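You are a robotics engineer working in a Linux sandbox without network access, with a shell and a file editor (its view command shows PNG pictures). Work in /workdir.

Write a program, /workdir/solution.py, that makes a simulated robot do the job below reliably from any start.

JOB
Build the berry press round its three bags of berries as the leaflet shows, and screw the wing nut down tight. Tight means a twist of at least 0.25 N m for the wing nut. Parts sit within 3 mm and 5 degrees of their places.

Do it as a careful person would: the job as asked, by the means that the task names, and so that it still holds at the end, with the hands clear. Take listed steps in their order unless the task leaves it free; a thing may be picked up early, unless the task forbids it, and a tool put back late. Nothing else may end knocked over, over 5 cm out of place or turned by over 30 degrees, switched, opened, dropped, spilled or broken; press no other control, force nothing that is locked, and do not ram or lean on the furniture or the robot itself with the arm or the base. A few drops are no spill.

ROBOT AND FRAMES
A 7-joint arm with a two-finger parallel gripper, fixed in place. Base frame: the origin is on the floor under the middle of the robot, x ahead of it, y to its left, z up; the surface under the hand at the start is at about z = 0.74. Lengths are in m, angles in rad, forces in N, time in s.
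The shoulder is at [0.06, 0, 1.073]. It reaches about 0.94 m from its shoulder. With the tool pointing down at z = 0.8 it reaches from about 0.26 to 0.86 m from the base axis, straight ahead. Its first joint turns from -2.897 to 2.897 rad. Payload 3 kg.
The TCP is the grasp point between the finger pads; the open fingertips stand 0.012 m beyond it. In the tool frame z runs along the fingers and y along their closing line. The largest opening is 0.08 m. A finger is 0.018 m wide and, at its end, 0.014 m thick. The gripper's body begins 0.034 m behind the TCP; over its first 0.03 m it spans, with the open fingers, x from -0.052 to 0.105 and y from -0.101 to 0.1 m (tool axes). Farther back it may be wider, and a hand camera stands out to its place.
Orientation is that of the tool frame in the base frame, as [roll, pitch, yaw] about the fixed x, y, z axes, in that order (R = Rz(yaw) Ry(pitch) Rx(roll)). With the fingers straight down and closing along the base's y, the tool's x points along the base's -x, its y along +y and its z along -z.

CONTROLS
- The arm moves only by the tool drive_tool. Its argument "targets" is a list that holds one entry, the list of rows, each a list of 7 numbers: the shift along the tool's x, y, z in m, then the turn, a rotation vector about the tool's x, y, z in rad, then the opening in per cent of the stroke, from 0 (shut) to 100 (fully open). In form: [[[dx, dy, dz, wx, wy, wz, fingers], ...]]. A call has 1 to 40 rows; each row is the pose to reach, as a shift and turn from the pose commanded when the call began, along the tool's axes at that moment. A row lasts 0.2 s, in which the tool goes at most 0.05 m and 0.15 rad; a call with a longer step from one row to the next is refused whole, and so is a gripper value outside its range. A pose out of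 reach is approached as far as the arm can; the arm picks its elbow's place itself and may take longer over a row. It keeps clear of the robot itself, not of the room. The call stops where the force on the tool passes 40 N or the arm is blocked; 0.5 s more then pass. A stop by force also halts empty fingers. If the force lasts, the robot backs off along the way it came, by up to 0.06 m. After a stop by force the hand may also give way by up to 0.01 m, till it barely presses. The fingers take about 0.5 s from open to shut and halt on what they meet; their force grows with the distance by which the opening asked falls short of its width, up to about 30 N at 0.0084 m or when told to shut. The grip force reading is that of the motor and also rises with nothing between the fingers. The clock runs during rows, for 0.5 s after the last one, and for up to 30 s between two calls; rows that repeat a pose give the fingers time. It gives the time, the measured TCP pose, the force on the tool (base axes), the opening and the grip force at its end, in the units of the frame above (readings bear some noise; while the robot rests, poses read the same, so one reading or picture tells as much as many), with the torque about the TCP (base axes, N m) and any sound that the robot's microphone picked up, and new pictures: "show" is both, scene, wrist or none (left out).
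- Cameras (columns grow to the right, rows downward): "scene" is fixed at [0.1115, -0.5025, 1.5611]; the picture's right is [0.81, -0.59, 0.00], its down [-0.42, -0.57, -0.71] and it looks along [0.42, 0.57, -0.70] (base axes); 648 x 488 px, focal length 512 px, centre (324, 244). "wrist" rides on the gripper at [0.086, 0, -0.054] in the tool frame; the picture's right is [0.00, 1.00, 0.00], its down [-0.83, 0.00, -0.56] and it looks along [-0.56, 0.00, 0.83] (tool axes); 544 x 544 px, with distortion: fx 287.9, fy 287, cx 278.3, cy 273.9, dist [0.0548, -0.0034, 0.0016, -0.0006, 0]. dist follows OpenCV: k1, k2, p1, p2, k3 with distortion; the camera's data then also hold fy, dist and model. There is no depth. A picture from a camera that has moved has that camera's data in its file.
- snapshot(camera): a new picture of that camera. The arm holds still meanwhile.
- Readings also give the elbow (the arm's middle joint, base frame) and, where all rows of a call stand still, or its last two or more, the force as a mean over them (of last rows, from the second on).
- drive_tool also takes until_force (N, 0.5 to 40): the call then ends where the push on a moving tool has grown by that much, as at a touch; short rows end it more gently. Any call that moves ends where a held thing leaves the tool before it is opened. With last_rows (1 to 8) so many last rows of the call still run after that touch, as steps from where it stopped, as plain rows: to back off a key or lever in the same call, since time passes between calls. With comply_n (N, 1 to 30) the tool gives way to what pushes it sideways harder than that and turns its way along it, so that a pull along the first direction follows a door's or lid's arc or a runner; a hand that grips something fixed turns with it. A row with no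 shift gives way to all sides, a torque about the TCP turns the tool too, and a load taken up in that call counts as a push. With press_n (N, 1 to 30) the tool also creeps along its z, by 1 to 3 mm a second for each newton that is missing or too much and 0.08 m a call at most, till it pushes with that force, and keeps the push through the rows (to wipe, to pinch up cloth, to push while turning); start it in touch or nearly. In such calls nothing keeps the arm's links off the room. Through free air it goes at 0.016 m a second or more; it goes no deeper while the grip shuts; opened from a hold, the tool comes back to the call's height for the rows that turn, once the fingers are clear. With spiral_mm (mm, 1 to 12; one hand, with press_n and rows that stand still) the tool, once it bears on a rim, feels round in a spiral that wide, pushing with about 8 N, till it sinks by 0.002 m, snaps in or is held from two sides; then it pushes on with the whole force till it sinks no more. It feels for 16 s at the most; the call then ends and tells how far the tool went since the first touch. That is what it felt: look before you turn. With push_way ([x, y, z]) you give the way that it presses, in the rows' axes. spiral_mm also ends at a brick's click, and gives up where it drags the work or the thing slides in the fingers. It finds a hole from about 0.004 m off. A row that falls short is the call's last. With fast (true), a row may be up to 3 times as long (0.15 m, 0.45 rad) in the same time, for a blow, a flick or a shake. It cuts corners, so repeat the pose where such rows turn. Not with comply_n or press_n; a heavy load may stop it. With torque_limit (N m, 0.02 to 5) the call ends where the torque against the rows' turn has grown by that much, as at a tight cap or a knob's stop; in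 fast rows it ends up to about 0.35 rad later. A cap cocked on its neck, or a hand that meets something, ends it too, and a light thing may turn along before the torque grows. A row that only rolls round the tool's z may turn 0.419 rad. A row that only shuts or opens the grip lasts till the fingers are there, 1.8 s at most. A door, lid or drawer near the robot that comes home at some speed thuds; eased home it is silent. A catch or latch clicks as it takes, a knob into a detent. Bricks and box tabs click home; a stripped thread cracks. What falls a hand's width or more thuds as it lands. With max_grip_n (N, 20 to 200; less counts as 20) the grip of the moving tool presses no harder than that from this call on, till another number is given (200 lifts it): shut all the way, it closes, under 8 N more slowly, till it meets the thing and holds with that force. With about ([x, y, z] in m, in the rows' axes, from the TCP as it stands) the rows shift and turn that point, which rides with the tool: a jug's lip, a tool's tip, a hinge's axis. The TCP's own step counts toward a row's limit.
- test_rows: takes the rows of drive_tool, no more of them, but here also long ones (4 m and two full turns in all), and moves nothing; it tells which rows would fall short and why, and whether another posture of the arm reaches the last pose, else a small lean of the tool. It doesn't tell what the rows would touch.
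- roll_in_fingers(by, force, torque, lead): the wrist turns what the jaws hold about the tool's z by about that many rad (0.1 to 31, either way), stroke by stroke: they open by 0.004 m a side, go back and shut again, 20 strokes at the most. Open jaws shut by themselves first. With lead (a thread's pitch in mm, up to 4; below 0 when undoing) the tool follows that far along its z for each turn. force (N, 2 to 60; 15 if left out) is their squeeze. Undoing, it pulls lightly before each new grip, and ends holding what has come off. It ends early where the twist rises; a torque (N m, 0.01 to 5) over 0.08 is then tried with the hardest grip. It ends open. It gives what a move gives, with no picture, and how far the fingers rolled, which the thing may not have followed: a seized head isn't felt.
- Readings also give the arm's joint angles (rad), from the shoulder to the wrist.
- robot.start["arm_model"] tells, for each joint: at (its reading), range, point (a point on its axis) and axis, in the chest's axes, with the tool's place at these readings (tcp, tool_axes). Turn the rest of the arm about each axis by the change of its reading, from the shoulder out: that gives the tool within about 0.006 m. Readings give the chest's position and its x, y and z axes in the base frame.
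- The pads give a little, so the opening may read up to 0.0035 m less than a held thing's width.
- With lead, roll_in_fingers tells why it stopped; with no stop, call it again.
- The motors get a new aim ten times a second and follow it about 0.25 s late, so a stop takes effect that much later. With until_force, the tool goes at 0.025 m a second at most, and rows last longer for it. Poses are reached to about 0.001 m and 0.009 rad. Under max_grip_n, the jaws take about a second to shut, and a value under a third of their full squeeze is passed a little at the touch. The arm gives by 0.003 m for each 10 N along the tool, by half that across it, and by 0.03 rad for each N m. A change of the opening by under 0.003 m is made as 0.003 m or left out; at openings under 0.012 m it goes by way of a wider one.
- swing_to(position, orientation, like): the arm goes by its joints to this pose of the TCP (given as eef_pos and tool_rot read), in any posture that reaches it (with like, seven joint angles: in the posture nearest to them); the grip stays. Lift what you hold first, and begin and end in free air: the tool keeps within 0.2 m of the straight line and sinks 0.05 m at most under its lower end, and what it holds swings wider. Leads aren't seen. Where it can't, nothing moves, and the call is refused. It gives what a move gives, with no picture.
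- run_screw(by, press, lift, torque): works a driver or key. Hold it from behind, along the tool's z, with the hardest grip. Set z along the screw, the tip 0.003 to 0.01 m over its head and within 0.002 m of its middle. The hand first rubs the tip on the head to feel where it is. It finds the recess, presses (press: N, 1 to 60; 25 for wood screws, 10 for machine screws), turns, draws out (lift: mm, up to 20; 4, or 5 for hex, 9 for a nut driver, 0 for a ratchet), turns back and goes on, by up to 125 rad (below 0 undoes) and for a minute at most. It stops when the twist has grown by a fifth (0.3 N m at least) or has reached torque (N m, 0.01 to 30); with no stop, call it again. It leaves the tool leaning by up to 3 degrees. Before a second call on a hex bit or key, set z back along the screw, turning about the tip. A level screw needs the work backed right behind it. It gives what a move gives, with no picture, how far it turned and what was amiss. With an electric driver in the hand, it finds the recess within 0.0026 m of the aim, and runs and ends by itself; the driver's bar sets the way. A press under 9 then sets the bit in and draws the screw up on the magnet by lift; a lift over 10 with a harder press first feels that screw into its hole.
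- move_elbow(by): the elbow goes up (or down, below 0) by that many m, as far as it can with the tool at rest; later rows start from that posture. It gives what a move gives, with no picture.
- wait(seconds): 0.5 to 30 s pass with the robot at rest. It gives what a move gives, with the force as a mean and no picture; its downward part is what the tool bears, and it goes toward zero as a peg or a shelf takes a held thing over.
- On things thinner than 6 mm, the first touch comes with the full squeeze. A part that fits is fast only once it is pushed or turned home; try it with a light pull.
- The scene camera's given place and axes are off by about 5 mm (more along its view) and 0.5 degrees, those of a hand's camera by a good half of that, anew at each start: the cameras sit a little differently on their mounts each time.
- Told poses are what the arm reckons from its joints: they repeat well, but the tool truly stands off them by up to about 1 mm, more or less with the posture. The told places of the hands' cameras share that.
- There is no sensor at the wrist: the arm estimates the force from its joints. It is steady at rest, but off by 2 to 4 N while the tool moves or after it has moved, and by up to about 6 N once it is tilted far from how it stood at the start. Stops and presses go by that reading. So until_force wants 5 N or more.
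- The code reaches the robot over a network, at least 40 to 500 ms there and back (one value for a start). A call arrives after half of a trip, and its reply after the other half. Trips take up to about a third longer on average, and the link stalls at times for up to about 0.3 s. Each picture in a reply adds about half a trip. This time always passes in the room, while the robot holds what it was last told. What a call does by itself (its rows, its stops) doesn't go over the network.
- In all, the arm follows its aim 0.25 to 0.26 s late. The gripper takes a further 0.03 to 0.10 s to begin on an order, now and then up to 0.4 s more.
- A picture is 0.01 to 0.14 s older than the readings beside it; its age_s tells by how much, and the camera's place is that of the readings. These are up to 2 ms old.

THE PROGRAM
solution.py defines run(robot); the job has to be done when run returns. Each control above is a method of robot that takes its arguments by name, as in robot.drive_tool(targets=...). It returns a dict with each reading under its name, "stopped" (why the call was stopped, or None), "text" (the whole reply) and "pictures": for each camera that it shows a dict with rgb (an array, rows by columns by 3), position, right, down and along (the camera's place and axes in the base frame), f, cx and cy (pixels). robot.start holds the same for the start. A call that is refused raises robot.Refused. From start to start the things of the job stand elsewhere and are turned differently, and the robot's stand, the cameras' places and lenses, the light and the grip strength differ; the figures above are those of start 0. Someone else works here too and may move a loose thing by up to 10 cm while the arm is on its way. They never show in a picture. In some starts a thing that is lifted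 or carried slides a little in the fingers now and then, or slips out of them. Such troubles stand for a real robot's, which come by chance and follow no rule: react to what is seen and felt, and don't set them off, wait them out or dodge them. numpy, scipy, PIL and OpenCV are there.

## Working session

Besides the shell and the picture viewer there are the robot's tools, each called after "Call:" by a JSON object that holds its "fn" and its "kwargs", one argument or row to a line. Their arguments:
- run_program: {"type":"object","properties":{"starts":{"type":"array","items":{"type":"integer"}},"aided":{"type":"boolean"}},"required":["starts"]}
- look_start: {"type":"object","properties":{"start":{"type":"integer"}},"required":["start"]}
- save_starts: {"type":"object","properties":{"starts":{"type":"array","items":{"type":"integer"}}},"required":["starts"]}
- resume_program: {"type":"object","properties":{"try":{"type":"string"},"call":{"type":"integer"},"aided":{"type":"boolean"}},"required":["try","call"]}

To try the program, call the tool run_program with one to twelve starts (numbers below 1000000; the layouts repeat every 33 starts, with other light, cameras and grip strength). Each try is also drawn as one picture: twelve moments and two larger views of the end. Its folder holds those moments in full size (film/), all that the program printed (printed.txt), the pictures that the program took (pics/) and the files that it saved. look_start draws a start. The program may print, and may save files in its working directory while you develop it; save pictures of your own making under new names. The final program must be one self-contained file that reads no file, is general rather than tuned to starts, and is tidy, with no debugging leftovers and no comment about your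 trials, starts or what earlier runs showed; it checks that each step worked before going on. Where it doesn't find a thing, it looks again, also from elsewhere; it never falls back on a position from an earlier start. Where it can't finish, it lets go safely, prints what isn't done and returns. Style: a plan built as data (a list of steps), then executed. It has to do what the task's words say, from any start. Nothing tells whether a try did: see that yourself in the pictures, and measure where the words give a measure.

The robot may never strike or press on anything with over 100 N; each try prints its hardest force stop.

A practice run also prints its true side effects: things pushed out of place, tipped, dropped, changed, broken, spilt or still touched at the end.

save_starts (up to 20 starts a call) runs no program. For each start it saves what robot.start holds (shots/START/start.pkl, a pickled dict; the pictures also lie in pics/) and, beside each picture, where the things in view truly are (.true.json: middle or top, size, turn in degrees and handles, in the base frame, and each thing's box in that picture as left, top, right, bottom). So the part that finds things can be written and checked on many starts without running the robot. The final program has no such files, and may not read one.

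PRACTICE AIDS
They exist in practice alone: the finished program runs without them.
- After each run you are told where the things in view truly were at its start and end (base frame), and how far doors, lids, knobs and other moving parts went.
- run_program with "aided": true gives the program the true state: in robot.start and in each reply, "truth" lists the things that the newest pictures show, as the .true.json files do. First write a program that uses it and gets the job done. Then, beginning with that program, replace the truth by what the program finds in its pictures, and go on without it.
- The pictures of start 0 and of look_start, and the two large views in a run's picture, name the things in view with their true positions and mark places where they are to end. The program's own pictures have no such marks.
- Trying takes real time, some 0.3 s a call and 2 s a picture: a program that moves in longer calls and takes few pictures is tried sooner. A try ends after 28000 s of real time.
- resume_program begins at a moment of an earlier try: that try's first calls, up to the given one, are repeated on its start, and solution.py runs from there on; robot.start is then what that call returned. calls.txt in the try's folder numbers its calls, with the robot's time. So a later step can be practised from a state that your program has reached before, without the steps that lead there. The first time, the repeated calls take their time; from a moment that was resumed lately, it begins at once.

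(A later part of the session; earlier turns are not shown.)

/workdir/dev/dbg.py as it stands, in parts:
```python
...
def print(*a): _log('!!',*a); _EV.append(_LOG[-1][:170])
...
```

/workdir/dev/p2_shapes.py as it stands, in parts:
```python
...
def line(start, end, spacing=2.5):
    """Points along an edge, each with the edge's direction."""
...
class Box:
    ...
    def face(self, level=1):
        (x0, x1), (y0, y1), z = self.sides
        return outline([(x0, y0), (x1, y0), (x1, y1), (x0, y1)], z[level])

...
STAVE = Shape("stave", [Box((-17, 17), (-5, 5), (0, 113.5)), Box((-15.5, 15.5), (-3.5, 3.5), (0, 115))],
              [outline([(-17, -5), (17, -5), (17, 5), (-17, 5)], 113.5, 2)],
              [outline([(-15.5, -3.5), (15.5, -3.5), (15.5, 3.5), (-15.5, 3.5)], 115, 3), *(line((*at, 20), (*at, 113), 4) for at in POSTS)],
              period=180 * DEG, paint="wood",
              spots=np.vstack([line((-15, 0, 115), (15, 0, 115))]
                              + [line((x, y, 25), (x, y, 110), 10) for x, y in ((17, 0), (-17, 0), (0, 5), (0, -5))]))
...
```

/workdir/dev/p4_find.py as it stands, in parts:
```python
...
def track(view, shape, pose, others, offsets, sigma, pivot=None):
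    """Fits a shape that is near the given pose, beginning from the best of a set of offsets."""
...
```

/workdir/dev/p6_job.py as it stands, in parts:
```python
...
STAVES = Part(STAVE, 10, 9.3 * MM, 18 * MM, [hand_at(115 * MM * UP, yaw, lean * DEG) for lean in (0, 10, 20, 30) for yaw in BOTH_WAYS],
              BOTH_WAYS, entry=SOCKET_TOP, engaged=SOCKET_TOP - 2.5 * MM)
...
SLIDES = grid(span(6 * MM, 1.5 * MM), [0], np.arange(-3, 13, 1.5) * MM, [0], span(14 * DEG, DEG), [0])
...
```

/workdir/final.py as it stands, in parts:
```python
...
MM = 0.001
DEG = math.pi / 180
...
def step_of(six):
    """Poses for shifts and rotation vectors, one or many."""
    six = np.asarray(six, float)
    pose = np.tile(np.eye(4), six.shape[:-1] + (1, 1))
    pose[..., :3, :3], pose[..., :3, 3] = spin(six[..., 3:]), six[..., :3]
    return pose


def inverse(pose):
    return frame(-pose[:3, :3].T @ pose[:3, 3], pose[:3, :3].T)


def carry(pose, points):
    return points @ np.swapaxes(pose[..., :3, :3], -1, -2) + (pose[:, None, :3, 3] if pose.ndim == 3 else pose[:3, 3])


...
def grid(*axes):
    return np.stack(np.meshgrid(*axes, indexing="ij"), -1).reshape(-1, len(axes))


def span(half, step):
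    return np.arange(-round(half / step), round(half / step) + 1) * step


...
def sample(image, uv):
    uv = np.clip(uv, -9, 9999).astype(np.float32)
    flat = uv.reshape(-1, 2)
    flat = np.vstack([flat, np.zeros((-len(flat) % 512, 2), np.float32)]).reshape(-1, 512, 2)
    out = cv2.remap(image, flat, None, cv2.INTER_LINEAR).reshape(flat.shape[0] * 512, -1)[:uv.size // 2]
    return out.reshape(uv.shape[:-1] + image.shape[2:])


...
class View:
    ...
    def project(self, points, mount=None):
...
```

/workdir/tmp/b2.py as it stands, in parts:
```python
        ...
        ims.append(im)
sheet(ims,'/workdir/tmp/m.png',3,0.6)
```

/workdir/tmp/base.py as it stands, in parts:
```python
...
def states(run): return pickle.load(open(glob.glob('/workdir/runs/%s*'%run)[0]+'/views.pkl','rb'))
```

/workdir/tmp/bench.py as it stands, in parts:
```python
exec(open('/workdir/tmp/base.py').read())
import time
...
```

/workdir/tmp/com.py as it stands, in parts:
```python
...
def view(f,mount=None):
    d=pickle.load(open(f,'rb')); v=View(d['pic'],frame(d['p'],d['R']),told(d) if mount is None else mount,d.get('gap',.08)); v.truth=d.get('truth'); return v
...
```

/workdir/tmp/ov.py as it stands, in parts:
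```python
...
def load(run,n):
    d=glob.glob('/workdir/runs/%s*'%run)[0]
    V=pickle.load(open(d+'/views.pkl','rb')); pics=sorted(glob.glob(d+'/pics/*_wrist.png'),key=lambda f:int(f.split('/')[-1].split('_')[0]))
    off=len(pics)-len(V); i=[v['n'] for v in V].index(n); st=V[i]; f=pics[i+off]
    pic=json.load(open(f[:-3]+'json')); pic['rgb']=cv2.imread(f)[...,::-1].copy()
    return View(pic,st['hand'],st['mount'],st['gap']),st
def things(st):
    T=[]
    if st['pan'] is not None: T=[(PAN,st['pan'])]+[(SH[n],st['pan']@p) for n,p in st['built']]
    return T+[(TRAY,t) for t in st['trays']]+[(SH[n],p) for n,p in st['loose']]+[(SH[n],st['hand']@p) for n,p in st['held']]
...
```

```bash
cd /workdir; cat dev/p6_job.py
```

```text
# ---------------------------------------------------------------- the parts and how they are handled

@dataclass(eq=False)
class Part:
    """Heights are those of the part's underside above the table."""
    shape: Shape
    count: int
    width: float            # between the pads
    slack: float            # how much wider the jaws open to take it
    grips: list             # poses of the hand in the part's frame
    turns: np.ndarray       # turns about its axis that are as good in its seat
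    entry: float            # where it begins to enter its seat
    engaged: float          # from here down it may be let go
    levels: tuple = (4 * MM, 0.0)
    wobble: tuple = (2 * MM, 0.4 * MM, 2 * MM, 0.01, 0.05, 0.01)


@dataclass(eq=False)
class Thing:
    part: Part
    pose: np.ndarray


ALL_ROUND = np.arange(0, 360, 10) * DEG
BOTH_WAYS = np.array([0, math.pi])
FLOOR, SOCKET_TOP, STAVE_TOP, SPINDLE_TOP = 36 * MM, 51 * MM, 151 * MM, 194 * MM

BAGS = Part(BAG, 3, 46.5 * MM, 22 * MM, [hand_at(69 * MM * UP, yaw, lean * DEG) for lean in (13, 17, 21) for yaw in ALL_ROUND],
            ALL_ROUND, entry=SOCKET_TOP, engaged=FLOOR + 3.5 * MM)
STAVES = Part(STAVE, 10, 9.3 * MM, 18 * MM, [hand_at(115 * MM * UP, yaw, lean * DEG) for lean in (0, 10, 20, 30) for yaw in BOTH_WAYS],
              BOTH_WAYS, entry=SOCKET_TOP, engaged=SOCKET_TOP - 2.5 * MM)
HOOPS = Part(HOOP, 1, 15 * MM, 16 * MM,
             [hand_at(74 * MM * heading(at) + 23.5 * MM * UP, at + side * math.pi / 2) for at in ALL_ROUND for side in (1, -1)],
             ALL_ROUND, entry=STAVE_TOP, engaged=STAVE_TOP - 4 * MM, wobble=(1.5 * MM, 0.7 * MM, 2 * MM, 0.03, 0.04, 0.02))
BOARDS = Part(BOARD, 1, 45.8 * MM, 16 * MM, [hand_at(30 * MM * heading(yaw) + 27.2 * MM * UP, yaw) for yaw in BOTH_WAYS],
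              BOTH_WAYS, entry=SPINDLE_TOP, engaged=118 * MM)
BLOCKS = Part(BLOCK, 1, 52 * MM, 18 * MM, [hand_at(24.5 * MM * UP, yaw) for yaw in ALL_ROUND],
              ALL_ROUND, entry=SPINDLE_TOP, engaged=146 * MM)
WASHERS = Part(WASHER, 1, 39.4 * MM, 18 * MM, [hand_at(z * MM * UP, yaw) for z in (10, 13) for yaw in ALL_ROUND],
               ALL_ROUND, entry=SPINDLE_TOP, engaged=181 * MM, levels=(12 * MM, 4 * MM, 0.0))
NUTS = Part(NUT, 1, 30.8 * MM, 18 * MM, [hand_at(24 * MM * UP, yaw) for yaw in BOTH_WAYS],
            ALL_ROUND, entry=SPINDLE_TOP, engaged=191 * MM)
PARTS = (BAGS, STAVES, HOOPS, BOARDS, BLOCKS, WASHERS, NUTS)

SLIDES = grid(span(6 * MM, 1.5 * MM), [0], np.arange(-3, 13, 1.5) * MM, [0], span(14 * DEG, DEG), [0])
NUDGES = grid(span(6 * MM, MM), span(6 * MM, MM), [0], [0], [0], span(3 * DEG, DEG))
PERCHES = grid(span(4 * MM, 2 * MM), span(4 * MM, 2 * MM), np.arange(0, 25, 2) * MM, span(0.06, 0.03), span(0.06, 0.03), [0])
TURNS = grid([0], [0], span(3 * MM, 1.5 * MM), [0], [0], span(60 * DEG, 3 * DEG))

SURVEYS = (  # x, y, distance of the camera, turn of the hand against its bearing
    [(0.64, 0.45, 0.43, 160 * DEG), (0.62, 0.13, 0.43, 160 * DEG), (0.62, -0.19, 0.43, 160 * DEG)],
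    [(x, y, 0.33, 90 * DEG) for x, ys in ((0.5, (-0.25, 0.0, 0.25, 0.5)), (0.7, (0.5, 0.25, 0.0, -0.25))) for y in ys],
)
CALIBRATION_POSES = (  # turn against the bearing, offset from the spindle, height, lean
    (170 * DEG, 0.01, 0.25, 0.0), (85 * DEG, 0.01, 0.25, 0.2), (0.0, 0.03, 0.26, 0.4), (0.0, -0.03, 0.24, -0.15), (-90 * DEG, 0.01, 0.25, 0.0))
TIGHT = 0.55


# ---------------------------------------------------------------- the job

class Job:
    def __init__(self, robot):
        self.arm = Arm(robot)
        self.table = TABLE
        self.pan = None
        self.trays = []
        self.loose = []         # things still to be fitted
        self.built = []         # things in the press, with poses in the pan's frame
        self.held = None        # the thing in the hand, with its pose in the hand's frame
        self.taken_from = None
        self.mirages = []       # sightings that a close look did not bear out
        self.tray_home = None

    # -------- what is where

    def press(self):
        return [] if self.pan is None else [(PAN, self.pan)] + [(t.part.shape, self.pan @ t.pose) for t in self.built]

    def scenery(self, without=None):
        return self.press() + [(TRAY, pose) for pose in self.trays] + [(t.part.shape, t.pose) for t in self.loose if t is not without]

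    def in_hand(self):
        return [(self.held.part.shape, self.arm.pose @ self.held.pose)] if self.held else []

    def tray_under(self, pose):
        return next((tray for tray in self.trays if np.all(np.abs((inverse(tray) @ pose)[:2, 3]) < (0.167, 0.14))), None)

    def ground(self, pose):
        return self.table + (0.0 if self.tray_under(pose) is None else 4 * MM)

    # -------- moving about

    def go(self, *targets, **options):
        """A move that nothing should stop."""
        stopped = self.arm.move(*targets, **options)
        self.check_hold()
        if stopped:
            raise Trouble(f"the arm was stopped: {stopped}")

    def check_hold(self):
        if self.held and self.arm.gap < self.held.part.width - 5 * MM:
            name, self.held = self.held.part.shape.name, None
            raise Trouble(f"the {name} slipped out of the fingers")

    def safe_height(self, hand, over_press):
        """The height of the hand at which it and its load clear the things below."""
        points = hand_points(self.arm.gap)
        if self.held:
            points = np.vstack([points, carry(self.held.pose, self.held.part.shape.hull)])
        return self.table + (0.222 if over_press else 0.142) - (points @ hand[2, :3]).min()

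    def travel(self, target):
        """Up, over and down to the target."""
        start = self.arm.aim
        route = [at_height(start, max(start[2, 3], self.safe_height(start, self.pan is None or apart(start, self.pan) < 0.15)))]
        end = at_height(target, max(target[2, 3], self.safe_height(target, self.pan is None or apart(target, self.pan) < 0.15)))
        legs = math.ceil(apart(start, target) / 0.15)
        for k in range(1, legs):
            stop = between(route[0], end, k / legs)
            stop = at_height(stop, max(stop[2, 3], self.safe_height(stop, self.pan is None or apart(stop, self.pan) < 0.25)))
            while stretch(stop) > LONGEST_STRETCH:
                stop = shifted(stop, -0.01 * heading(bearing(stop)))
            route.append(stop)
        self.go(route[0], *route, end, end, target, target, rest=0)
        self.arm.settle()

    def viewpoint(self, place, distance, turn, lean=0.3):
        """The reachable pose of the hand from which the camera has the place in the middle of its free view."""
        yaw = bearing(frame(place)) + turn
        for lean in np.arange(lean, -0.5, -0.1):
            hand = hand_at(place, yaw, lean)
            camera = hand @ self.arm.mount
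            ray = camera[:3, :3] @ [0, -0.28, 0.96]
            hand = shifted(hand, place - distance * ray - camera[:3, 3])
            if reachable(hand):
                return hand
        while stretch(hand) > EASY_STRETCH:
            hand = shifted(hand, -0.01 * heading(bearing(hand)))
        return hand

    def look_from(self, hand):
        self.travel(hand)
        return self.arm.look()

    def handiest(self, hands, opening, things, also=lambda hand: 0.0):
        """The index of the pose with the most room and the least stretch, or None if none will do."""
        points, now = hand_points(opening), tilt_and_yaw(self.arm.aim)[1]
        costs = []
        for hand in hands:
            cost = math.inf
            if reachable(hand):
                placed = carry(hand, points)
                room = clearance(placed, things)
                if room > 0.5 * MM and placed[:, 2].min() > self.ground(hand) + 0.5 * MM:
                    tilt, yaw = tilt_and_yaw(hand)
                    cost = (max(0.0, 7 * MM - room) / MM + 0.3 * max(0.0, stretch(hand) - EASY_STRETCH) / MM
                            + 4 * np.linalg.norm(tilt) + 0.2 * abs(yaw - now) + also(hand))
            costs.append(cost)
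        return int(np.argmin(costs)) if min(costs) < math.inf else None

    # -------- finding things

    def survey(self):
        """Looks over the table until the pan and all loose parts are found."""
        if not self.held:
            self.arm.opening = FULLY_OPEN
        views = []
        for stops in SURVEYS:
            if abs(stops[-1][1] - self.arm.aim[1, 3]) < abs(stops[0][1] - self.arm.aim[1, 3]):
                stops = stops[::-1]
            views += [self.look_from(self.viewpoint(np.array([x, y, self.table]), distance, turn)) for x, y, distance, turn in stops]
            if self.pan is None:
                self.pan = self.pan_among(views, ROUGHLY_RESTING)
            if self.pan is not None and self.take_stock(views):
                return
        if self.pan is None:
            raise Trouble("the pan is not to be seen")

    def pan_among(self, views, sigma=RESTING):
        """The pan's pose as seen best, wherever it stands in the views."""
        found = []
        for view in views:
            found += sightings(view, PAN, self.table, view.eye, 0.3, self.in_hand(), 4, sigma)
            if self.built:
                riders = [(t.part.shape, t.pose) for t in self.built]
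                guesses = [pose for _, pose in found]
                if any(shape is HOOP for shape, _ in riders):
                    guesses += sweep(view, HOOP, self.table + 133.5 * MM, view.eye, 0.3, 2)
                found = [self.loaded_pan(view, guess, riders) for guess in guesses]
        score, pose = max(found, key=lambda sighting: sighting[0], default=(0.0, None))
        return at_height(pose, self.table) if score > 0.5 else None

    def loaded_pan(self, view, guess, riders):
        """Fits the pan at a guessed place, with what is built on it, over all its turns."""
        fits = []
        for yaw in yaw_of(self.pan) + span(45 * DEG, 3 * DEG):
            pose = upright(*guess[:2, 3], self.table, yaw)
            things = [(PAN, pose)] + [(shape, pose @ seat) for shape, seat in riders]
            seen = [(view.edges(shape, place, things + self.in_hand()), place) for shape, place in things]
            fits.append((sum(len(edges) * view.scores(edges, place, view.soft) for edges, place in seen), pose, things))
        _, pose, things = max(fits, key=lambda fit: fit[0])
        return track(view, PAN, pose, things[1:] + self.in_hand(), NUDGES, RESTING)[::-1]

    def take_stock(self, views):
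        """Lists the trays and the loose parts anew; tells whether all were found."""
        wanted = {part: part.count - sum(t.part is part for t in self.built + ([self.held] if self.held else [])) for part in PARTS}
        trays, found = [], []
        for view in views:
            trays += sightings(view, TRAY, self.table, view.eye, 0.25, self.press(), 3)
            for part in PARTS:
                for level in part.levels[:-1] if wanted[part] else ():
                    found += [(score, Thing(part, pose)) for score, pose in
                              sightings(view, part.shape, self.table + level, view.eye, 0.3, self.press(), 3 + 3 * wanted[part])]
        self.trays, self.loose = [], []
        for score, pose in sorted(trays, key=lambda sighting: -sighting[0]):
            if score > 0.45 and all(apart(pose, tray) > 0.27 for tray in self.trays):
                self.trays.append(pose @ upright(yaw=math.pi * (pose[0, 0] < 0)))
        for score, thing in sorted(found, key=lambda sighting: -sighting[0]):
            taken = self.press() + [(t.part.shape, t.pose) for t in self.loose]
            if (score > 0.48 and wanted[thing.part] and not any(overlap((thing.part.shape, thing.pose), other) for other in taken)
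                    and not any(t.part is thing.part and apart(t.pose, thing.pose) < 6 * MM for t in self.mirages + self.loose)):
                self.loose.append(thing)
                wanted[thing.part] -= 1
        return not any(wanted.values())

    def calibrate(self):
        """Measures the camera's seat on the hand, and the pan, from five sides of the pan."""
        views, poses = [], []
        for turn, offset, height, lean in CALIBRATION_POSES * 2:
            yaw = bearing(self.pan) + turn
            view = self.look_from(hand_at(self.pan[:3, 3] + offset * heading(yaw) + height * UP, yaw, lean))
            found = sightings(view, PAN, self.table, self.pan[:3, 3], 0.15, [], 3, ROUGHLY_RESTING)
            if not found or found[0][0] < 0.5:
                self.pan = None
                self.survey()
                continue
            self.pan = at_height(upright(*found[0][1][:3, 3], yaw_of(found[0][1])), self.table)
            views, poses = views[-4:] + [view], poses[-4:] + [found[0][1]]
            if len(views) == 5:
                mount, pan = calibrate(views, poses, self.arm.mount)
                fits = [refine(view, PAN, pan, [], RESTING) for view in views]
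                if all(score > 0.6 and apart(pose, pan) < 0.9 * MM for pose, score in fits):
                    self.arm.mount, self.table = mount, pan[2, 3]
                    self.pan = pan @ upright(yaw=SOCKETS[np.argmax(sum(spout_scores(view, pan, []) for view in views))])
                    return
                for view in views:
                    view.mount = self.arm.mount
        raise Trouble("the views of the pan do not agree")

    def watch_pan(self, view):
        """Updates the pan's pose; tells whether it still stood where it was last seen."""
        others = self.scenery()[1:] + self.in_hand()
        if len(view.edges(PAN, self.pan, others)) < 60:
            return True
        pose, score = track(view, PAN, self.pan, others, NUDGES, (1.5 * MM, 1.5 * MM, 1e-5, 1e-5, 1e-5, 0.015))
        if score > 0.5:
            still, self.pan = apart(pose, self.pan) < 3 * MM, pose
            return still
        self.find_pan()
        return False

    def find_pan(self):
        for turn, distance in ((0.0, 0.42), (90 * DEG, 0.42), (170 * DEG, 0.48)):
            pan = self.pan_among([self.look_from(self.viewpoint(self.pan[:3, 3], distance, turn, 0.0))])
            if pan is not None:
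                self.pan = pan
                return
        raise Trouble("the pan is not to be seen")

    def close_look(self, thing):
        """Measures a loose thing from the hand's place over it; tells whether it is there."""
        view, part, others = self.arm.look(), thing.part, self.scenery(thing)
        levels = [self.table + level for level in part.levels] if thing.pose[2, 3] < self.table + 0.02 else [thing.pose[2, 3]]
        found = [sighting for z in levels for sighting in sightings(view, part.shape, z, thing.pose[:3, 3], 0.02, others, 3)
                 if sighting[0] > 0.45]
        if not found:
            return False

        def merit(sighting):
            score, pose = sighting
            return score + 0.1 * (abs(pose[2, 3] - self.ground(pose)) < MM or pose[2, 3] > self.table + 0.01)

        pose = max(found, key=merit)[1]
< truncated lines 284-303 >
...    hands = [shifted(thing.pose, nearer) @ grip for grip in part.grips]
        best = self.handiest(hands, part.width + part.slack, things, lambda hand: 20 * hand[2, 3])
        return None if best is None else part.grips[best]

    def fetch(self, part):
        thing = self.next_loose(part)
        grip = self.choose_grip(thing)
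        if grip is None:
            self.draw_near(thing)
            thing = self.next_loose(part)
            grip = self.choose_grip(thing)
        self.arm.opening = part.width + part.slack
        for _ in range(4):
            if grip is None:
                raise Trouble(f"the hand cannot get at the {part.shape.name}")
            expected = thing.pose
            self.travel(shifted(expected @ grip, 0.07 * UP))
            if not self.close_look(thing):
                self.mirages.append(thing)
                self.loose = []
                raise Trouble(f"the {part.shape.name} is not where it was seen")
            if apart(thing.pose, expected) < 12 * MM and angle_between(thing.pose, expected) < 8 * DEG and reachable(thing.pose @ grip):
                break
            grip = self.choose_grip(thing)
        self.grasp(thing, grip)

    def grasp(self, thing, grip):
        part, hand = thing.part, thing.pose @ grip
        above = part.shape.hull[:, 2].max() - grip[2, 3] + 0.018
        self.go(shifted(hand, above * UP), step=0.02)
        self.arm.centre(np.zeros(3), hand[:3, 3])
        self.arm.feel((hand[2, 3] - self.arm.pose[2, 3]) * UP, 10)
        if self.arm.pose[2, 3] - hand[2, 3] < 3 * MM:
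            self.arm.jaws(0.0)
        if abs(self.arm.gap - part.width) > 3.5 * MM:
            self.arm.jaws(part.width + part.slack)
            self.go(shifted(self.arm.aim, 0.05 * UP), step=0.02)
            raise Trouble(f"the fingers missed the {part.shape.name}")
        self.loose.remove(thing)
        self.held = Thing(part, inverse(shifted(grip, (self.arm.pose[2, 3] - hand[2, 3]) * UP)))
        self.taken_from, self.mirages = thing.pose, []
        self.go(shifted(self.arm.aim, 0.025 * UP), step=0.01, rest=0)

    def watch_held(self, view):
        """Measures how the part sits in the fingers, unless the press hides some of it."""
        part, pose = self.held.part, view.hand @ self.held.pose
        if len(view.edges(part.shape, pose, self.press())) > 0.93 * len(view.edges(part.shape, pose, [])):
            pose, score = track(view, part.shape, pose, self.press(), SLIDES, part.wobble, view.hand)
            if score > 0.3:
                self.held.pose = inverse(view.hand) @ pose

    # -------- the tray

    def slide_tray(self, tray, distance):
        """Hooks both fingertips on the tray's near rim and slides it along its length."""
        start, rim = (-0.148, -0.155) if distance < 0 else (-0.19, -0.179)
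        hand = tray @ hand_at((start, 0, 0.0185), 0.0, -8 * DEG)
        self.arm.opening = 0.06
        self.travel(shifted(hand, 0.03 * UP))
        self.arm.feel(-0.03 * UP)
        if self.arm.pose[2, 3] < hand[2, 3] + 4 * MM:
            self.arm.feel((rim - start + distance) * tray[:3, 0], 30)
            self.arm.shift(-math.copysign(6 * MM, distance) * tray[:3, 0])
        self.go(shifted(self.arm.aim, 0.05 * UP), step=0.02)

    def find_tray(self, tray):
        view = self.look_from(self.viewpoint(tray[:3, 3], 0.4, 0.0, 0.0))
        found = sightings(view, TRAY, self.table, tray[:3, 3], 0.13, self.press(), 3)
        if not found or found[0][0] < 0.4:
            raise Trouble("the tray is not to be seen")
        return found[0][1] @ upright(yaw=math.pi * (found[0][1][0, 0] < 0))

    def draw_near(self, thing):
        """Pulls the tray towards the robot until the thing on it is within easy reach."""
        tray = self.tray_under(thing.pose)
        if tray is None:
            return
        distance = next((d for d in np.arange(0.01, 0.2, 0.01) if self.choose_grip(thing, -d * tray[:3, 0]) is not None), None)
        if distance is not None:
            tray = self.find_tray(tray)
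            self.tray_home = tray if self.tray_home is None else self.tray_home
            self.slide_tray(tray, -distance - 0.015)
            self.survey()

    def return_tray(self):
        for _ in range(3):
            if self.tray_home is None:
                return
            tray = self.find_tray(min(self.trays + [shifted(self.tray_home, -0.1 * self.tray_home[:3, 0])],
                                      key=lambda pose: apart(pose, self.tray_home)))
            self.trays = [pose for pose in self.trays if apart(pose, tray) > 0.2] + [tray]
            distance = (inverse(tray) @ self.tray_home)[0, 3]
            if distance < 0.02:
                self.tray_home = None
            else:
                self.slide_tray(tray, distance - 0.008)
        if self.tray_home is not None:
            raise Trouble("the tray did not slide back")

    # -------- fitting a part

    def lowest(self, seat):
        """How low the held part's underside can go at its seat before the hand would touch the press."""
        part = self.held.part
        points = carry(self.pan @ seat @ inverse(self.held.pose), hand_points(part.width + 12 * MM))
        for rise in np.arange(-3, 30, 0.5) * MM:
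            if clearance(points + rise * UP, self.press()) > 1.2 * MM:
                return seat[2, 3] + rise
        return math.inf

    def choose_turn(self, seat):
        """The seat, turned in the one of its equal ways that suits the hand best."""
        part = self.held.part
        seats = [seat @ upright(yaw=turn) for turn in part.turns]
        hands = [self.pan @ at_height(pose, max(pose[2, 3], part.engaged)) @ inverse(self.held.pose) for pose in seats]

        def preference(hand):
            cost = 0.0 if reachable(at_height(hand, self.safe_height(hand, True))) else math.inf
            if part is STAVES:      # the camera sees the foot only where no neighbour stands on its side
                cost += 3 * (clearance(carry(hand, np.array([[0.04, 0, 0.06]])), self.press()) < 0.02)
            if part is NUTS:        # leaves the wrist room for half a turn
                cost += 5 * abs(twist(hand) - 135 * DEG)
            return cost

        best = self.handiest(hands, part.width + 12 * MM, self.press(), preference)
        if best is None:
            raise Trouble(f"the hand cannot bring the {part.shape.name} to its place")
        return seats[best]

    def hover(self, seat, height):
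        return self.pan @ at_height(seat, height) @ inverse(self.held.pose)

    def insert(self, seat):
        """Lowers the held part into its seat, until it may be let go; gives the seat as turned."""
        part, near = self.held.part, False
        aside = np.zeros(3)
        for attempt in range(8):
            if not near:
                seat = self.choose_turn(seat)
                self.travel(self.hover(seat, SPINDLE_TOP + 0.02))
                view = self.arm.look()
                self.watch_held(view)
                if not self.watch_pan(view):
                    continue
            self.go(self.hover(seat, SPINDLE_TOP + 0.02) if not near else self.arm.aim, self.hover(seat, part.entry + 8 * MM), step=0.03)
            view = self.arm.look()
            self.watch_held(view)
            near = self.watch_pan(view)
            if not near:
                continue
            target = self.hover(seat, part.entry + 8 * MM)
            if angle_between(target, self.arm.aim) > 0.015:
                self.go(target)
            self.arm.centre(self.held.pose[:3, 3], (self.pan @ seat)[:3, 3] + aside)
            self.arm.feel((self.table + self.lowest(seat) - self.underside()) * UP)
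            self.check_hold()
            if self.underside() < self.table + part.engaged:
                return seat
            self.go(shifted(self.arm.aim, (self.table + part.entry + 8 * MM - self.underside()) * UP), step=0.01)
            aside = 1.5 * MM * heading(2.4 * attempt) * (attempt > 0)
        raise Trouble(f"the {part.shape.name} does not go into its place")

    def underside(self):
        return (self.arm.pose @ self.held.pose)[2, 3]

    def release(self):
        self.arm.jaws(self.held.part.width + 12 * MM)
        self.held = None
        self.go(shifted(self.arm.aim, 0.02 * UP), shifted(self.arm.aim, 0.085 * UP), step=0.02, rest=1)

    def inspect(self, part, seat):
        """Looks whether the part sits in its seat; if it sits askew, it counts as loose again."""
        self.built.append(Thing(part, seat))
        view = self.arm.look()
        if not self.watch_pan(view):
            view = self.look_from(self.viewpoint((self.pan @ seat)[:3, 3], 0.26, 0.0, 0.0))
        self.built.pop()
        goal = self.pan @ seat
        sigma = (3 * MM, 3 * MM, 1e-5, 1e-5, 1e-5, 1e-5) if part is BAGS else (1.5 * MM, 1.5 * MM, 3 * MM, 0.02, 0.02, 0.03)
        pose, score = track(view, part.shape, goal, self.press(), NUDGES if part is BAGS else PERCHES, sigma)
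        middle = part.shape.hull[:, 2].max() / 2 * UP
        off = np.linalg.norm(carry(pose, middle) - carry(goal, middle))
        if score > 0.35 and off < 2.6 * MM and pose[2, 2] > math.cos(4 * DEG):
            self.built.append(Thing(part, seat))
            return
        if score > 0.35:
            self.loose.append(Thing(part, upright(*pose[:3, 3], yaw_of(pose))))
        raise Trouble(f"the {part.shape.name} does not sit in its place")

    def fit(self, part, seat):
        if not self.held:
            self.fetch(part)
        seat = self.insert(seat)
        self.release()
        self.inspect(part, seat)

    # -------- the nut

    def start_nut(self, part, seat):
        """Sets the nut on the spindle and gives it its first half turn."""
        if not self.held:
            self.fetch(part)
        self.insert(seat)
        self.half_turn(0.2)
        seat = self.nut_in_hand()
        self.release()
        self.inspect(part, seat)

    def nut_in_hand(self):
        pose = inverse(self.pan) @ self.arm.pose @ self.held.pose
        return upright(z=pose[2, 3], yaw=yaw_of(pose))

    def half_turn(self, step):
        """Turns the held nut clockwise as far as the wrist goes; tells whether it met resistance."""
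        return self.arm.roll(min(math.pi, twist(self.arm.aim) - TWIST_RANGE[0]), step, press_n=5, torque_limit=TIGHT)

    def watch_nut(self, nut):
        """Looks at the nut from above, the wrist wound back; gives the hand's pose for the next grip."""
        def grip():
            return max((self.pan @ nut.pose @ grip for grip in nut.part.grips), key=lambda hand: twist(hand) * reachable(hand))

        for _ in range(4):
            above = shifted(grip(), 0.03 * UP)
            if apart(above, self.arm.aim) < 0.01:
                self.arm.roll(twist(self.arm.aim) - twist(above), 0.4)
            else:
                self.travel(above)
            view = self.arm.look()
            if self.watch_pan(view):
                pose, score = track(view, NUT, self.pan @ nut.pose, self.press()[:-1], TURNS, (MM, MM, 3 * MM, 0.01, 0.01, 1.0))
                if score > 0.35:
                    pose = inverse(self.pan) @ pose
                    nut.pose = upright(z=pose[2, 3], yaw=yaw_of(pose))
                    return grip()
        raise Trouble("the nut is not to be seen on the spindle")

    def screw_down(self, seat_height):
        """Runs the nut down by half turns, with a look before each new grip, and tightens it."""
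        arm, nut, tight = self.arm, self.built[-1], False
        for _ in range(24):
            hand = self.watch_nut(nut)
            down = nut.pose[2, 3] < seat_height + 2.2 * MM
            if tight and down:
                return
            arm.settle()
            self.go(shifted(hand, 0.03 * UP))
            arm.feel(-0.03 * UP, 12)
            if arm.pose[2, 3] < hand[2, 3] + 3 * MM:
                arm.jaws(0.0)
            if abs(arm.gap - nut.part.width) < 3.5 * MM:
                self.held = Thing(nut.part, inverse(hand) @ self.pan @ nut.pose)
                stopped = self.half_turn(0.15 if down else 0.3)
                tight = stopped and down and self.holds_twist()
                if stopped and not down:
                    arm.roll(max(-math.pi, twist(arm.aim) - TWIST_RANGE[1]), 0.2, torque_limit=2 * TIGHT)
                nut.pose, self.held = self.nut_in_hand(), None
            arm.jaws(nut.part.width + 14 * MM)
            self.go(at_height(arm.aim, hand[2, 3] + 0.03), step=0.02)
        raise Trouble("the nut does not get tight")

    def holds_twist(self):
        """Winds on in small steps until the fingers bear on the wings with well over the twist asked."""
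        for _ in range(45):
            if twist(self.arm.aim) < TWIST_RANGE[0] or self.arm.roll(0.022):
                break
            if self.arm.reading["wrist_torque"][2] > TIGHT + 0.1:
                return True
        return False

    # -------- ending

    def let_go(self):
        """Sets down what is still in the hand and leaves the hand clear above the table."""
        if self.held:
            hand = self.taken_from @ inverse(self.held.pose)
            self.travel(shifted(hand, 0.03 * UP))
            self.arm.feel(-0.032 * UP)
            self.release()
        self.go(at_height(self.arm.aim, max(self.arm.aim[2, 3], self.table + 0.3)))


def on_ring(radius, angle, z):
    return upright(*(radius * heading(angle))[:2], z, angle + math.pi / 2)


# Seats are in the pan's frame, whose x points to the spout.
PLAN = [
    ("find the pan and the parts", Job.survey, ()),
    ("measure the pan and the camera", Job.calibrate, ()),
    *((f"stand bag {k + 1} between the ribs", Job.fit, (BAGS, on_ring(34 * MM, angle, FLOOR))) for k, angle in enumerate(RIBS + 60 * DEG)),
    *((f"stand stave {k + 1} in its socket", Job.fit, (STAVES, on_ring(69.7 * MM, angle, FLOOR))) for k, angle in enumerate(SOCKETS)),
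    ("push the tray back", Job.return_tray, ()),
    ("put the hoop over the staves", Job.fit, (HOOPS, upright(z=133.5 * MM))),
    ("lay the board on the bags", Job.fit, (BOARDS, upright(z=114 * MM, yaw=math.pi / 2))),
    ("put the block on the board", Job.fit, (BLOCKS, upright(z=142 * MM))),
    ("put the washer on the block", Job.fit, (WASHERS, upright(z=172 * MM))),
    ("start the wing nut on the spindle", Job.start_nut, (NUTS, upright(z=178 * MM))),
    ("screw the wing nut down tight", Job.screw_down, (178 * MM,)),
]
ATTEMPTS = 6


def carry_out(job, name, action, arguments):
    for _ in range(ATTEMPTS):
        try:
            action(job, *arguments)
            return True
        except Trouble as trouble:
            print(f"{name}: {trouble}")
    return False


def run(robot):
    job = Job(robot)
    left = list(PLAN)
    while left and carry_out(job, *left[0]):
        left.pop(0)
    carry_out(job, "let go", Job.let_go, ())
    print("Not done: " + "; ".join(name for name, *_ in left) if left else "The press is built and the wing nut is tight.")
```

```bash
cd /workdir; sed -n 280,308p dev/p6_job.py; cat tmp/base.py; cat tmp/ov.py; cat tmp/lg.sh; cat dev/mk.sh; ls runs | tail -20
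```

```text
            score, pose = sighting
            return score + 0.1 * (abs(pose[2, 3] - self.ground(pose)) < MM or pose[2, 3] > self.table + 0.01)

        pose = max(found, key=merit)[1]
        turn = wrapped(yaw_of(pose) - yaw_of(thing.pose), math.pi) if part.shape.period else 0.0
        thing.pose = upright(*pose[:3, 3], yaw_of(thing.pose) + turn)
        return True

    # -------- taking a part

    def next_loose(self, part):
        """The farthest bag first, so that the tray is drawn near only once; else the nearest of its kind."""
        if not any(thing.part is part for thing in self.loose):
            self.survey()
        things = sorted((thing for thing in self.loose if thing.part is part), key=lambda thing: apart(thing.pose, frame(SHOULDER)))
        if not things:
            raise Trouble(f"no {part.shape.name} is to be seen")
        return things[-1 if part is BAGS else 0]

    def choose_grip(self, thing, nearer=np.zeros(3)):
        """The best grip on the thing, if it and its surroundings were shifted by nearer."""
        part = thing.part
        things = [(shape, shifted(pose, nearer)) for shape, pose in self.scenery(thing)]
        hands = [shifted(thing.pose, nearer) @ grip for grip in part.grips]
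        best = self.handiest(hands, part.width + part.slack, things, lambda hand: 20 * hand[2, 3])
        return None if best is None else part.grips[best]

    def fetch(self, part):
        thing = self.next_loose(part)
exec(open('/workdir/tmp/ov.py').read().split("if __name__")[0])
def xy(p): return '(%.1f %.1f %.1f y%.1f t%.1f)'%(*(p[:3,3]*1000),yaw_of(p)/DEG,math.acos(min(1,abs(p[2,2])))/DEG)
def states(run): return pickle.load(open(glob.glob('/workdir/runs/%s*'%run)[0]+'/views.pkl','rb'))
# ov.py run out n1 n2 ... : overlays of the job's belief on pictures
import sys,glob,pickle,json
sys.path.insert(0,'/workdir')
exec(open('/workdir/final.py').read())
SH={p.shape.name:p.shape for p in PARTS}
def load(run,n):
    d=glob.glob('/workdir/runs/%s*'%run)[0]
    V=pickle.load(open(d+'/views.pkl','rb')); pics=sorted(glob.glob(d+'/pics/*_wrist.png'),key=lambda f:int(f.split('/')[-1].split('_')[0]))
    off=len(pics)-len(V); i=[v['n'] for v in V].index(n); st=V[i]; f=pics[i+off]
    pic=json.load(open(f[:-3]+'json')); pic['rgb']=cv2.imread(f)[...,::-1].copy()
    return View(pic,st['hand'],st['mount'],st['gap']),st
def things(st):
    T=[]
    if st['pan'] is not None: T=[(PAN,st['pan'])]+[(SH[n],st['pan']@p) for n,p in st['built']]
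    return T+[(TRAY,t) for t in st['trays']]+[(SH[n],p) for n,p in st['loose']]+[(SH[n],st['hand']@p) for n,p in st['held']]
def draw(v,T,k=2,col=(0,255,0),im=None,others=None):
    if im is None: im=cv2.resize(v.rgb[...,::-1],None,fx=k,fy=k,interpolation=cv2.INTER_CUBIC)
    for i,(s,p) in enumerate(T):
        e=v.edges(s,p,T[:i]+T[i+1:] if others is None else others)
        for u in v.project(carry(p,e[:,:3])): cv2.circle(im,tuple(np.round((u+.5)*k-.5).astype(int)),1,col,-1)
    return im
def sheet(ims,out,cols=2,scale=1.0):
    while len(ims)%cols: ims.append(ims[0]*0)
    im=np.vstack([np.hstack(ims[i:i+cols]) for i in range(0,len(ims),cols)])
    cv2.imwrite(out,cv2.resize(im,None,fx=scale,fy=scale,interpolation=cv2.INTER_AREA))
if __name__=='__main__':
    ims=[]
    for n in sys.argv[3:]:
        raw=n.endswith('r'); v,st=load(sys.argv[1],int(n.rstrip('r'))); im=draw(v,[] if raw else things(st)); cv2.putText(im,n,(10,40),0,1.3,(255,0,0),3); ims.append(im)
    sheet(ims,sys.argv[2],2 if len(ims)<5 else 3,0.7 if len(ims)<5 else 0.5)
#!/bin/sh
# lg.sh run from to [all]
d=$(ls -d /workdir/runs/$1*|head -1)
if [ "$4" = all ]; then awk -v a=$2 -v b=$3 '$1>=a&&$1<=b' $d/all.txt | sed 's/drive_tool//; s/, /,/g; s/ {} / /; s/\.0,/,/g; s/ j7 [-0-9.]*//' | cut -c1-200
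else awk -v a=$2 -v b=$3 '{n=substr($1,2)+0} n>=a&&n<=b' $d/log.txt | sed 's/stopped in row/row/; s/; the commanded.*//; s/  */ /g' | cut -c1-${W:-190}; fi
#!/bin/sh
cd /workdir; cat dev/p[1-9]_*.py > final.py
if [ "$1" = final ]; then cp final.py solution.py; else cat final.py dev/dbg.py > solution.py; fi
python -c "import solution" && python -m pyflakes final.py 2>/dev/null; rm -rf __pycache__
010_start3
010_start6
011_start0
012_start0
013_start0
014_start0
015_start0
016_start0
017_start0
018_start0
019_start0
020_start0
021_start1
021_start2
021_start3
021_start4
021_start5
021_start6
021_start7
021_start8
```

```bash
cd /workdir; dev/mk.sh; cat > tmp/f1.py <<'E'
exec(open('/workdir/tmp/base.py').read())
rows=[]
for r in sys.argv[1:]:
    S=states(r); strips=[]; seen=set()
    for st in S:
        if st['held'] and st['held'][0][0]=='stave' and st['hand'][2,3]>0.74+0.3 and len(st['built']) not in seen and st['pan'] is not None:
            seen.add(len(st['built']))
            v,_=load(r,st['n']); p=v.hand@st['held'][0][1]
            side=np.sign(carry(inverse(p),v.eye)[0])
            u=v.project(carry(p,np.array([[side*.017,0,0.0025]])))[0]
            x,y=int(round(u[0])),int(round(u[1]))
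            c=cv2.resize(v.rgb[y-30:y+50,x-22:x+22,::-1],None,fx=3,fy=3,interpolation=cv2.INTER_CUBIC)
            yy=int((u[1]-(y-30)+.5)*3); cv2.line(c,(0,yy),(25,yy),(0,255,0),1); cv2.putText(c,str(st['n']),(2,14),0,.5,(255,255,255),1)
            strips.append(c)
    while len(strips)<10: strips.append(np.zeros((240,132,3),np.uint8))
    rows.append(np.hstack(strips[:10]))
cv2.imwrite('tmp/m.png',np.vstack(rows))
E
python tmp/f1.py 021_start1 021_start2 021_start4 021_start5 021_start6 021_start8
```

```text
(no output)
```

View /workdir/tmp/m.png

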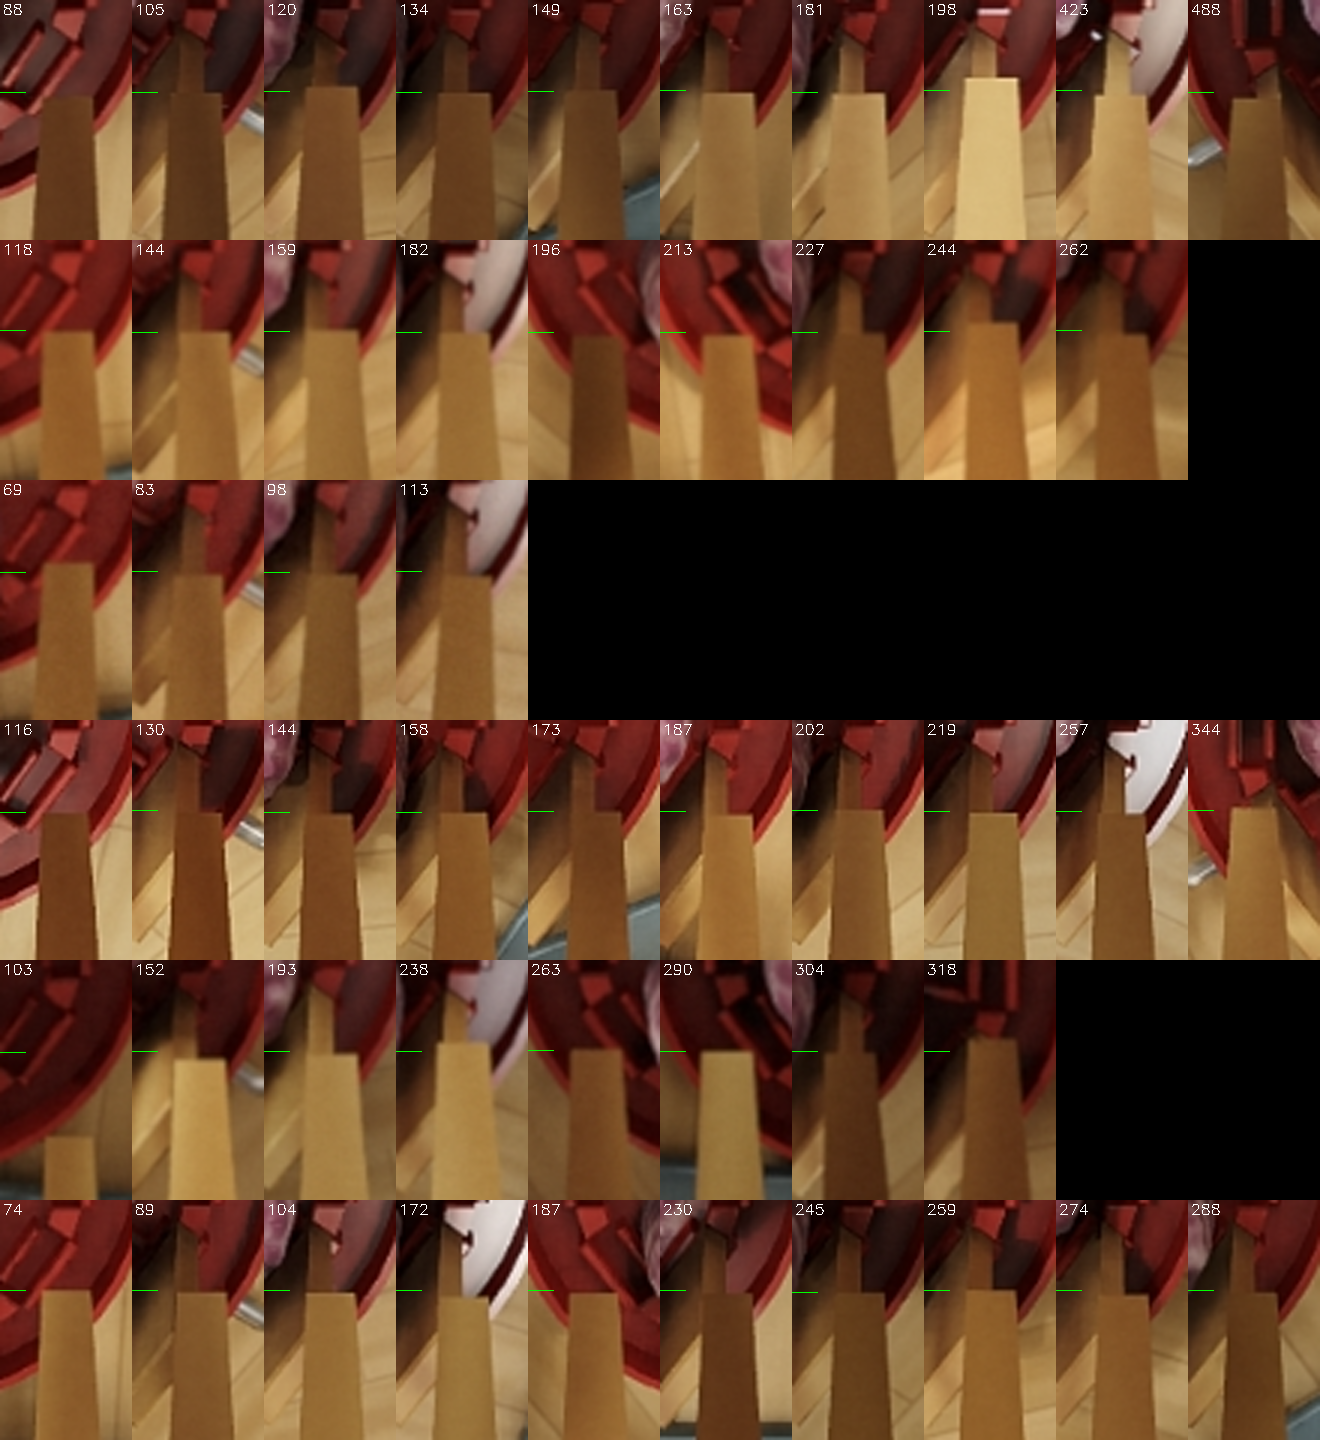

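```bash
cd /workdir; cat >> dev/p4_find.py <<'E'
def swung_to_foot(view, pose):
    """Swings a held stave about the pads until its near face ends at the first step in colour down that face."""
    side = math.copysign(17 * MM, carry(inverse(pose), view.eye)[0])
    swings = span(25 * DEG, 0.1 * DEG)
    poses = view.hand @ step_of(np.outer(swings, [0, 0, 0, 0, 1, 0])) @ inverse(view.hand) @ pose
    uv = view.project(carry(poses, grid([side], span(3 * MM, MM), [2.5 * MM])))
    if uv[0, 0, 1] < uv[-1, 0, 1]:
        poses, uv = poses[::-1], uv[::-1]
    steps = np.linalg.norm(sample(view.tone, uv + [0, 1.5]) - sample(view.tone, uv - [0, 1.5]), axis=2).mean(1)
    first = np.argmax(steps > 0.12)
    return poses[first + np.argmax(steps[first:first + 12])] if first else pose


E
dev/mk.sh; cat > tmp/f2.py <<'E'
exec(open('/workdir/tmp/base.py').read())
for r in sys.argv[1:]:
    S=states(r); seen=set(); out=[]
    for st in S:
        if st['held'] and st['held'][0][0]=='stave' and st['hand'][2,3]>0.74+0.3 and len(st['built']) not in seen and st['pan'] is not None:
            seen.add(len(st['built']))
            v,_=load(r,st['n']); p=v.hand@st['held'][0][1]; oth=things(st)[:1+len(st['built'])]
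            q,s=track(v,STAVE,p,oth,SLIDES,STAVES.wobble,v.hand)
            f=swung_to_foot(v,q)
            D=lambda q:(lambda d:np.round([d[0,3]*1000,d[2,3]*1000,Rotation.from_matrix(d[:3,:3]).as_rotvec()[1]/DEG],1).tolist())(inverse(v.hand)@q@inverse(p)@v.hand)
            out.append('%d:%.2f%s%s'%(st['n'],s,D(q),D(f)))
    print(r,' '.join(out).replace(', ',','))
E
python tmp/f2.py 021_start1 021_start2 021_start4 021_start5 021_start6 021_start8
```

```text
021_start1 88:0.80[-1.7,0.1,-0.4][-1.7,0.1,0.5] 105:0.83[-0.8,0.2,-0.3][-0.8,0.2,0.1] 120:0.87[0.1,-0.3,-0.6][0.1,-0.3,0.8] 134:0.74[-0.9,0.1,0.0][-0.9,0.1,0.1] 149:0.74[-0.5,-0.4,0.4][-0.5,-0.4,0.2] 163:0.62[-0.4,-0.6,0.4][-0.4,-0.6,-0.0] 181:0.59[-0.0,-0.4,-0.0][-0.0,-0.4,-0.2] 198:0.77[0.1,-0.8,2.8][0.1,-0.8,1.2] 423:0.64[-1.2,-0.3,0.4][-1.2,-0.3,0.3] 488:0.78[-1.0,-0.6,-0.6][-1.0,-0.6,-0.1]
021_start2 118:0.76[0.5,-1.3,0.0][0.5,-1.3,-0.3] 144:0.74[-0.6,-0.4,-0.1][-0.6,-0.4,0.4] 159:0.67[-0.7,-0.4,-0.1][-0.7,-0.4,0.6] 182:0.75[-0.6,-0.7,-0.5][-0.7,-0.7,0.4] 196:0.75[-1.0,-0.7,-0.9][-1.0,-0.7,0.3] 213:0.74[-1.0,-0.2,-0.9][-1.0,-0.2,0.1] 227:0.78[-1.5,0.1,-1.2][-1.5,0.2,0.7] 244:0.78[-0.5,3.7,-1.0][-0.4,3.7,0.7] 262:0.83[-1.7,-0.2,-0.9][-1.7,-0.2,0.7]
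021_start4 69:0.73[1.8,1.1,-0.3][1.8,1.1,-0.1] 83:0.80[-0.9,-0.9,-1.0][-0.9,-0.9,0.1] 98:0.81[-1.0,-0.8,-1.0][-1.0,-0.8,0.3] 113:0.79[-1.2,-0.9,-1.0][-1.2,-0.9,-0.0]
021_start5 116:0.82[-0.7,-0.3,-0.5][-0.7,-0.2,0.3] 130:0.90[-0.6,-0.2,-0.9][-0.6,-0.2,0.4] 144:0.92[-1.1,-0.1,-0.1][-1.1,-0.1,0.2] 158:0.87[-0.3,-0.1,-0.3][-0.3,-0.1,0.2] 173:0.74[-0.4,-0.1,-0.3][-0.4,-0.1,0.1] 187:0.80[-0.8,-0.3,0.0][-0.8,-0.3,0.0] 202:0.84[-0.6,-0.1,-0.1][-0.6,-0.1,0.1] 219:0.80[-0.8,-0.2,-0.4][-0.8,-0.2,-0.0] 257:0.82[-1.0,-0.2,-0.4][-1.0,-0.2,0.1] 344:0.78[0.6,-1.0,-0.3][0.6,-1.0,0.3]
021_start6 103:0.70[-2.6,-5.5,-9.8][-2.9,-5.4,-7.1] 152:0.78[-0.1,-1.5,-0.7][-0.2,-1.5,-0.5] 193:0.70[0.2,-0.6,0.0][0.2,-0.6,-0.2] 238:0.65[1.7,-0.1,0.5][1.7,-0.1,0.0] 263:0.63[-1.3,0.9,1.5][-1.3,0.9,0.6] 290:0.77[0.8,-1.1,0.4][0.8,-1.1,-0.1] 304:0.83[-0.7,0.0,-1.8][-0.7,0.0,0.1] 318:0.85[0.1,1.5,0.5][0.1,1.5,1.2]
021_start8 74:0.81[0.3,-0.9,-0.5][0.3,-0.9,-0.2] 89:0.82[-0.9,-0.4,-0.0][-0.9,-0.4,0.3] 104:0.79[-0.6,-0.3,-0.3][-0.6,-0.3,-0.3] 172:0.78[-1.4,-0.9,-0.8][-1.4,-0.9,-0.1] 187:0.74[-0.1,-1.0,-0.7][-0.1,-1.0,-0.3] 230:0.80[-0.8,-0.3,-1.0][-0.8,-0.2,0.2] 245:0.74[-0.8,-0.2,-0.0][-0.8,-0.2,0.5] 259:0.88[-0.6,-0.2,-0.3][-0.6,-0.2,0.0] 274:0.81[-0.8,-0.6,-0.6][-0.8,-0.6,-0.0] 288:0.77[-0.8,-0.1,-0.4][-0.8,-0.1,0.2]
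```

```bash
cd /workdir; W=170 tmp/lg.sh 021_start6 92 125; python tmp/ov.py 021_start6 tmp/m.png 103r 152r
```

```text
[95 247s] stop {} [0.4538, 0.4338, 0.8831] F [3.6, -0.1, -1.4] T [0.23, 0.39, 0.15] gap 0.0 row 3: the held thing left the tool
[95 248s] !! stand stave 1 in its socket: the stave slipped out of the fingers
[97 250s] close True stave (473.3 434.9 743.3 y3.3 t0.0) hand (484.4 435.9 928.0 y6.3 t0.3)
[103 262s] track stave held 0.67 n 91 [-3.4 0.2 1.4] [-0. -8.9 0.2]
[103 262s] track pan 0.88 n 638 [ 0.2 0.2 -0. ] [-0. 0. -0.1]
[105 266s] track stave held 0.77 n 91 [-1. 0.1 0.4] [0.1 0.4 0.2]
[105 266s] track pan 0.87 n 489 [ 0.2 -0.4 0. ] [-0. -0. -0.1]
[107 270s] in (-0.1 1.0 7.2 y-0.3 t0.4) F [3.1, -1.6, 5.6]
[110 274s] track pan 0.84 n 581 [-0.3 0.5 -0. ] [0. 0. 0.]
[110 274s] track stave 0.93 n 167 [-0.4 3.7 5.4] [-5.6 0.2 -0.2]
[110 274s] !! stand stave 1 in its socket: the stave does not sit in its place
[112 277s] close True stave (485.6 268.2 780.7 y-83.4 t0.0) hand (485.1 256.8 965.6 y-84.5 t9.9)
[118 287s] track stave held 0.87 n 88 [2.7 0.3 0.5] [0. 6.4 0.1]
[118 287s] track pan 0.86 n 613 [ 0.3 0.2 -0. ] [0. 0. 0.]
[120 290s] track stave held 0.83 n 87 [ 0.9 -0. 2.3] [-0. 0.8 -0. ]
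[120 290s] track pan 0.85 n 438 [-0.2 -0.2 -0. ] [ 0. 0. -0.1]
[122 292s] stop {'until_force': 9.0} [0.4866, 0.2583, 0.9095] F [2.5, 0.9, 0.8] T [-0.05, 0.27, 0.16] gap 0.0094 row 5: touch
[125 297s] track stave held 0.79 n 88 [ 0.4 0. -0.5] [-0.4 0.4 0. ]
[125 297s] track pan 0.85 n 452 [ 0.1 0.1 -0. ] [0. 0. 0.]
```

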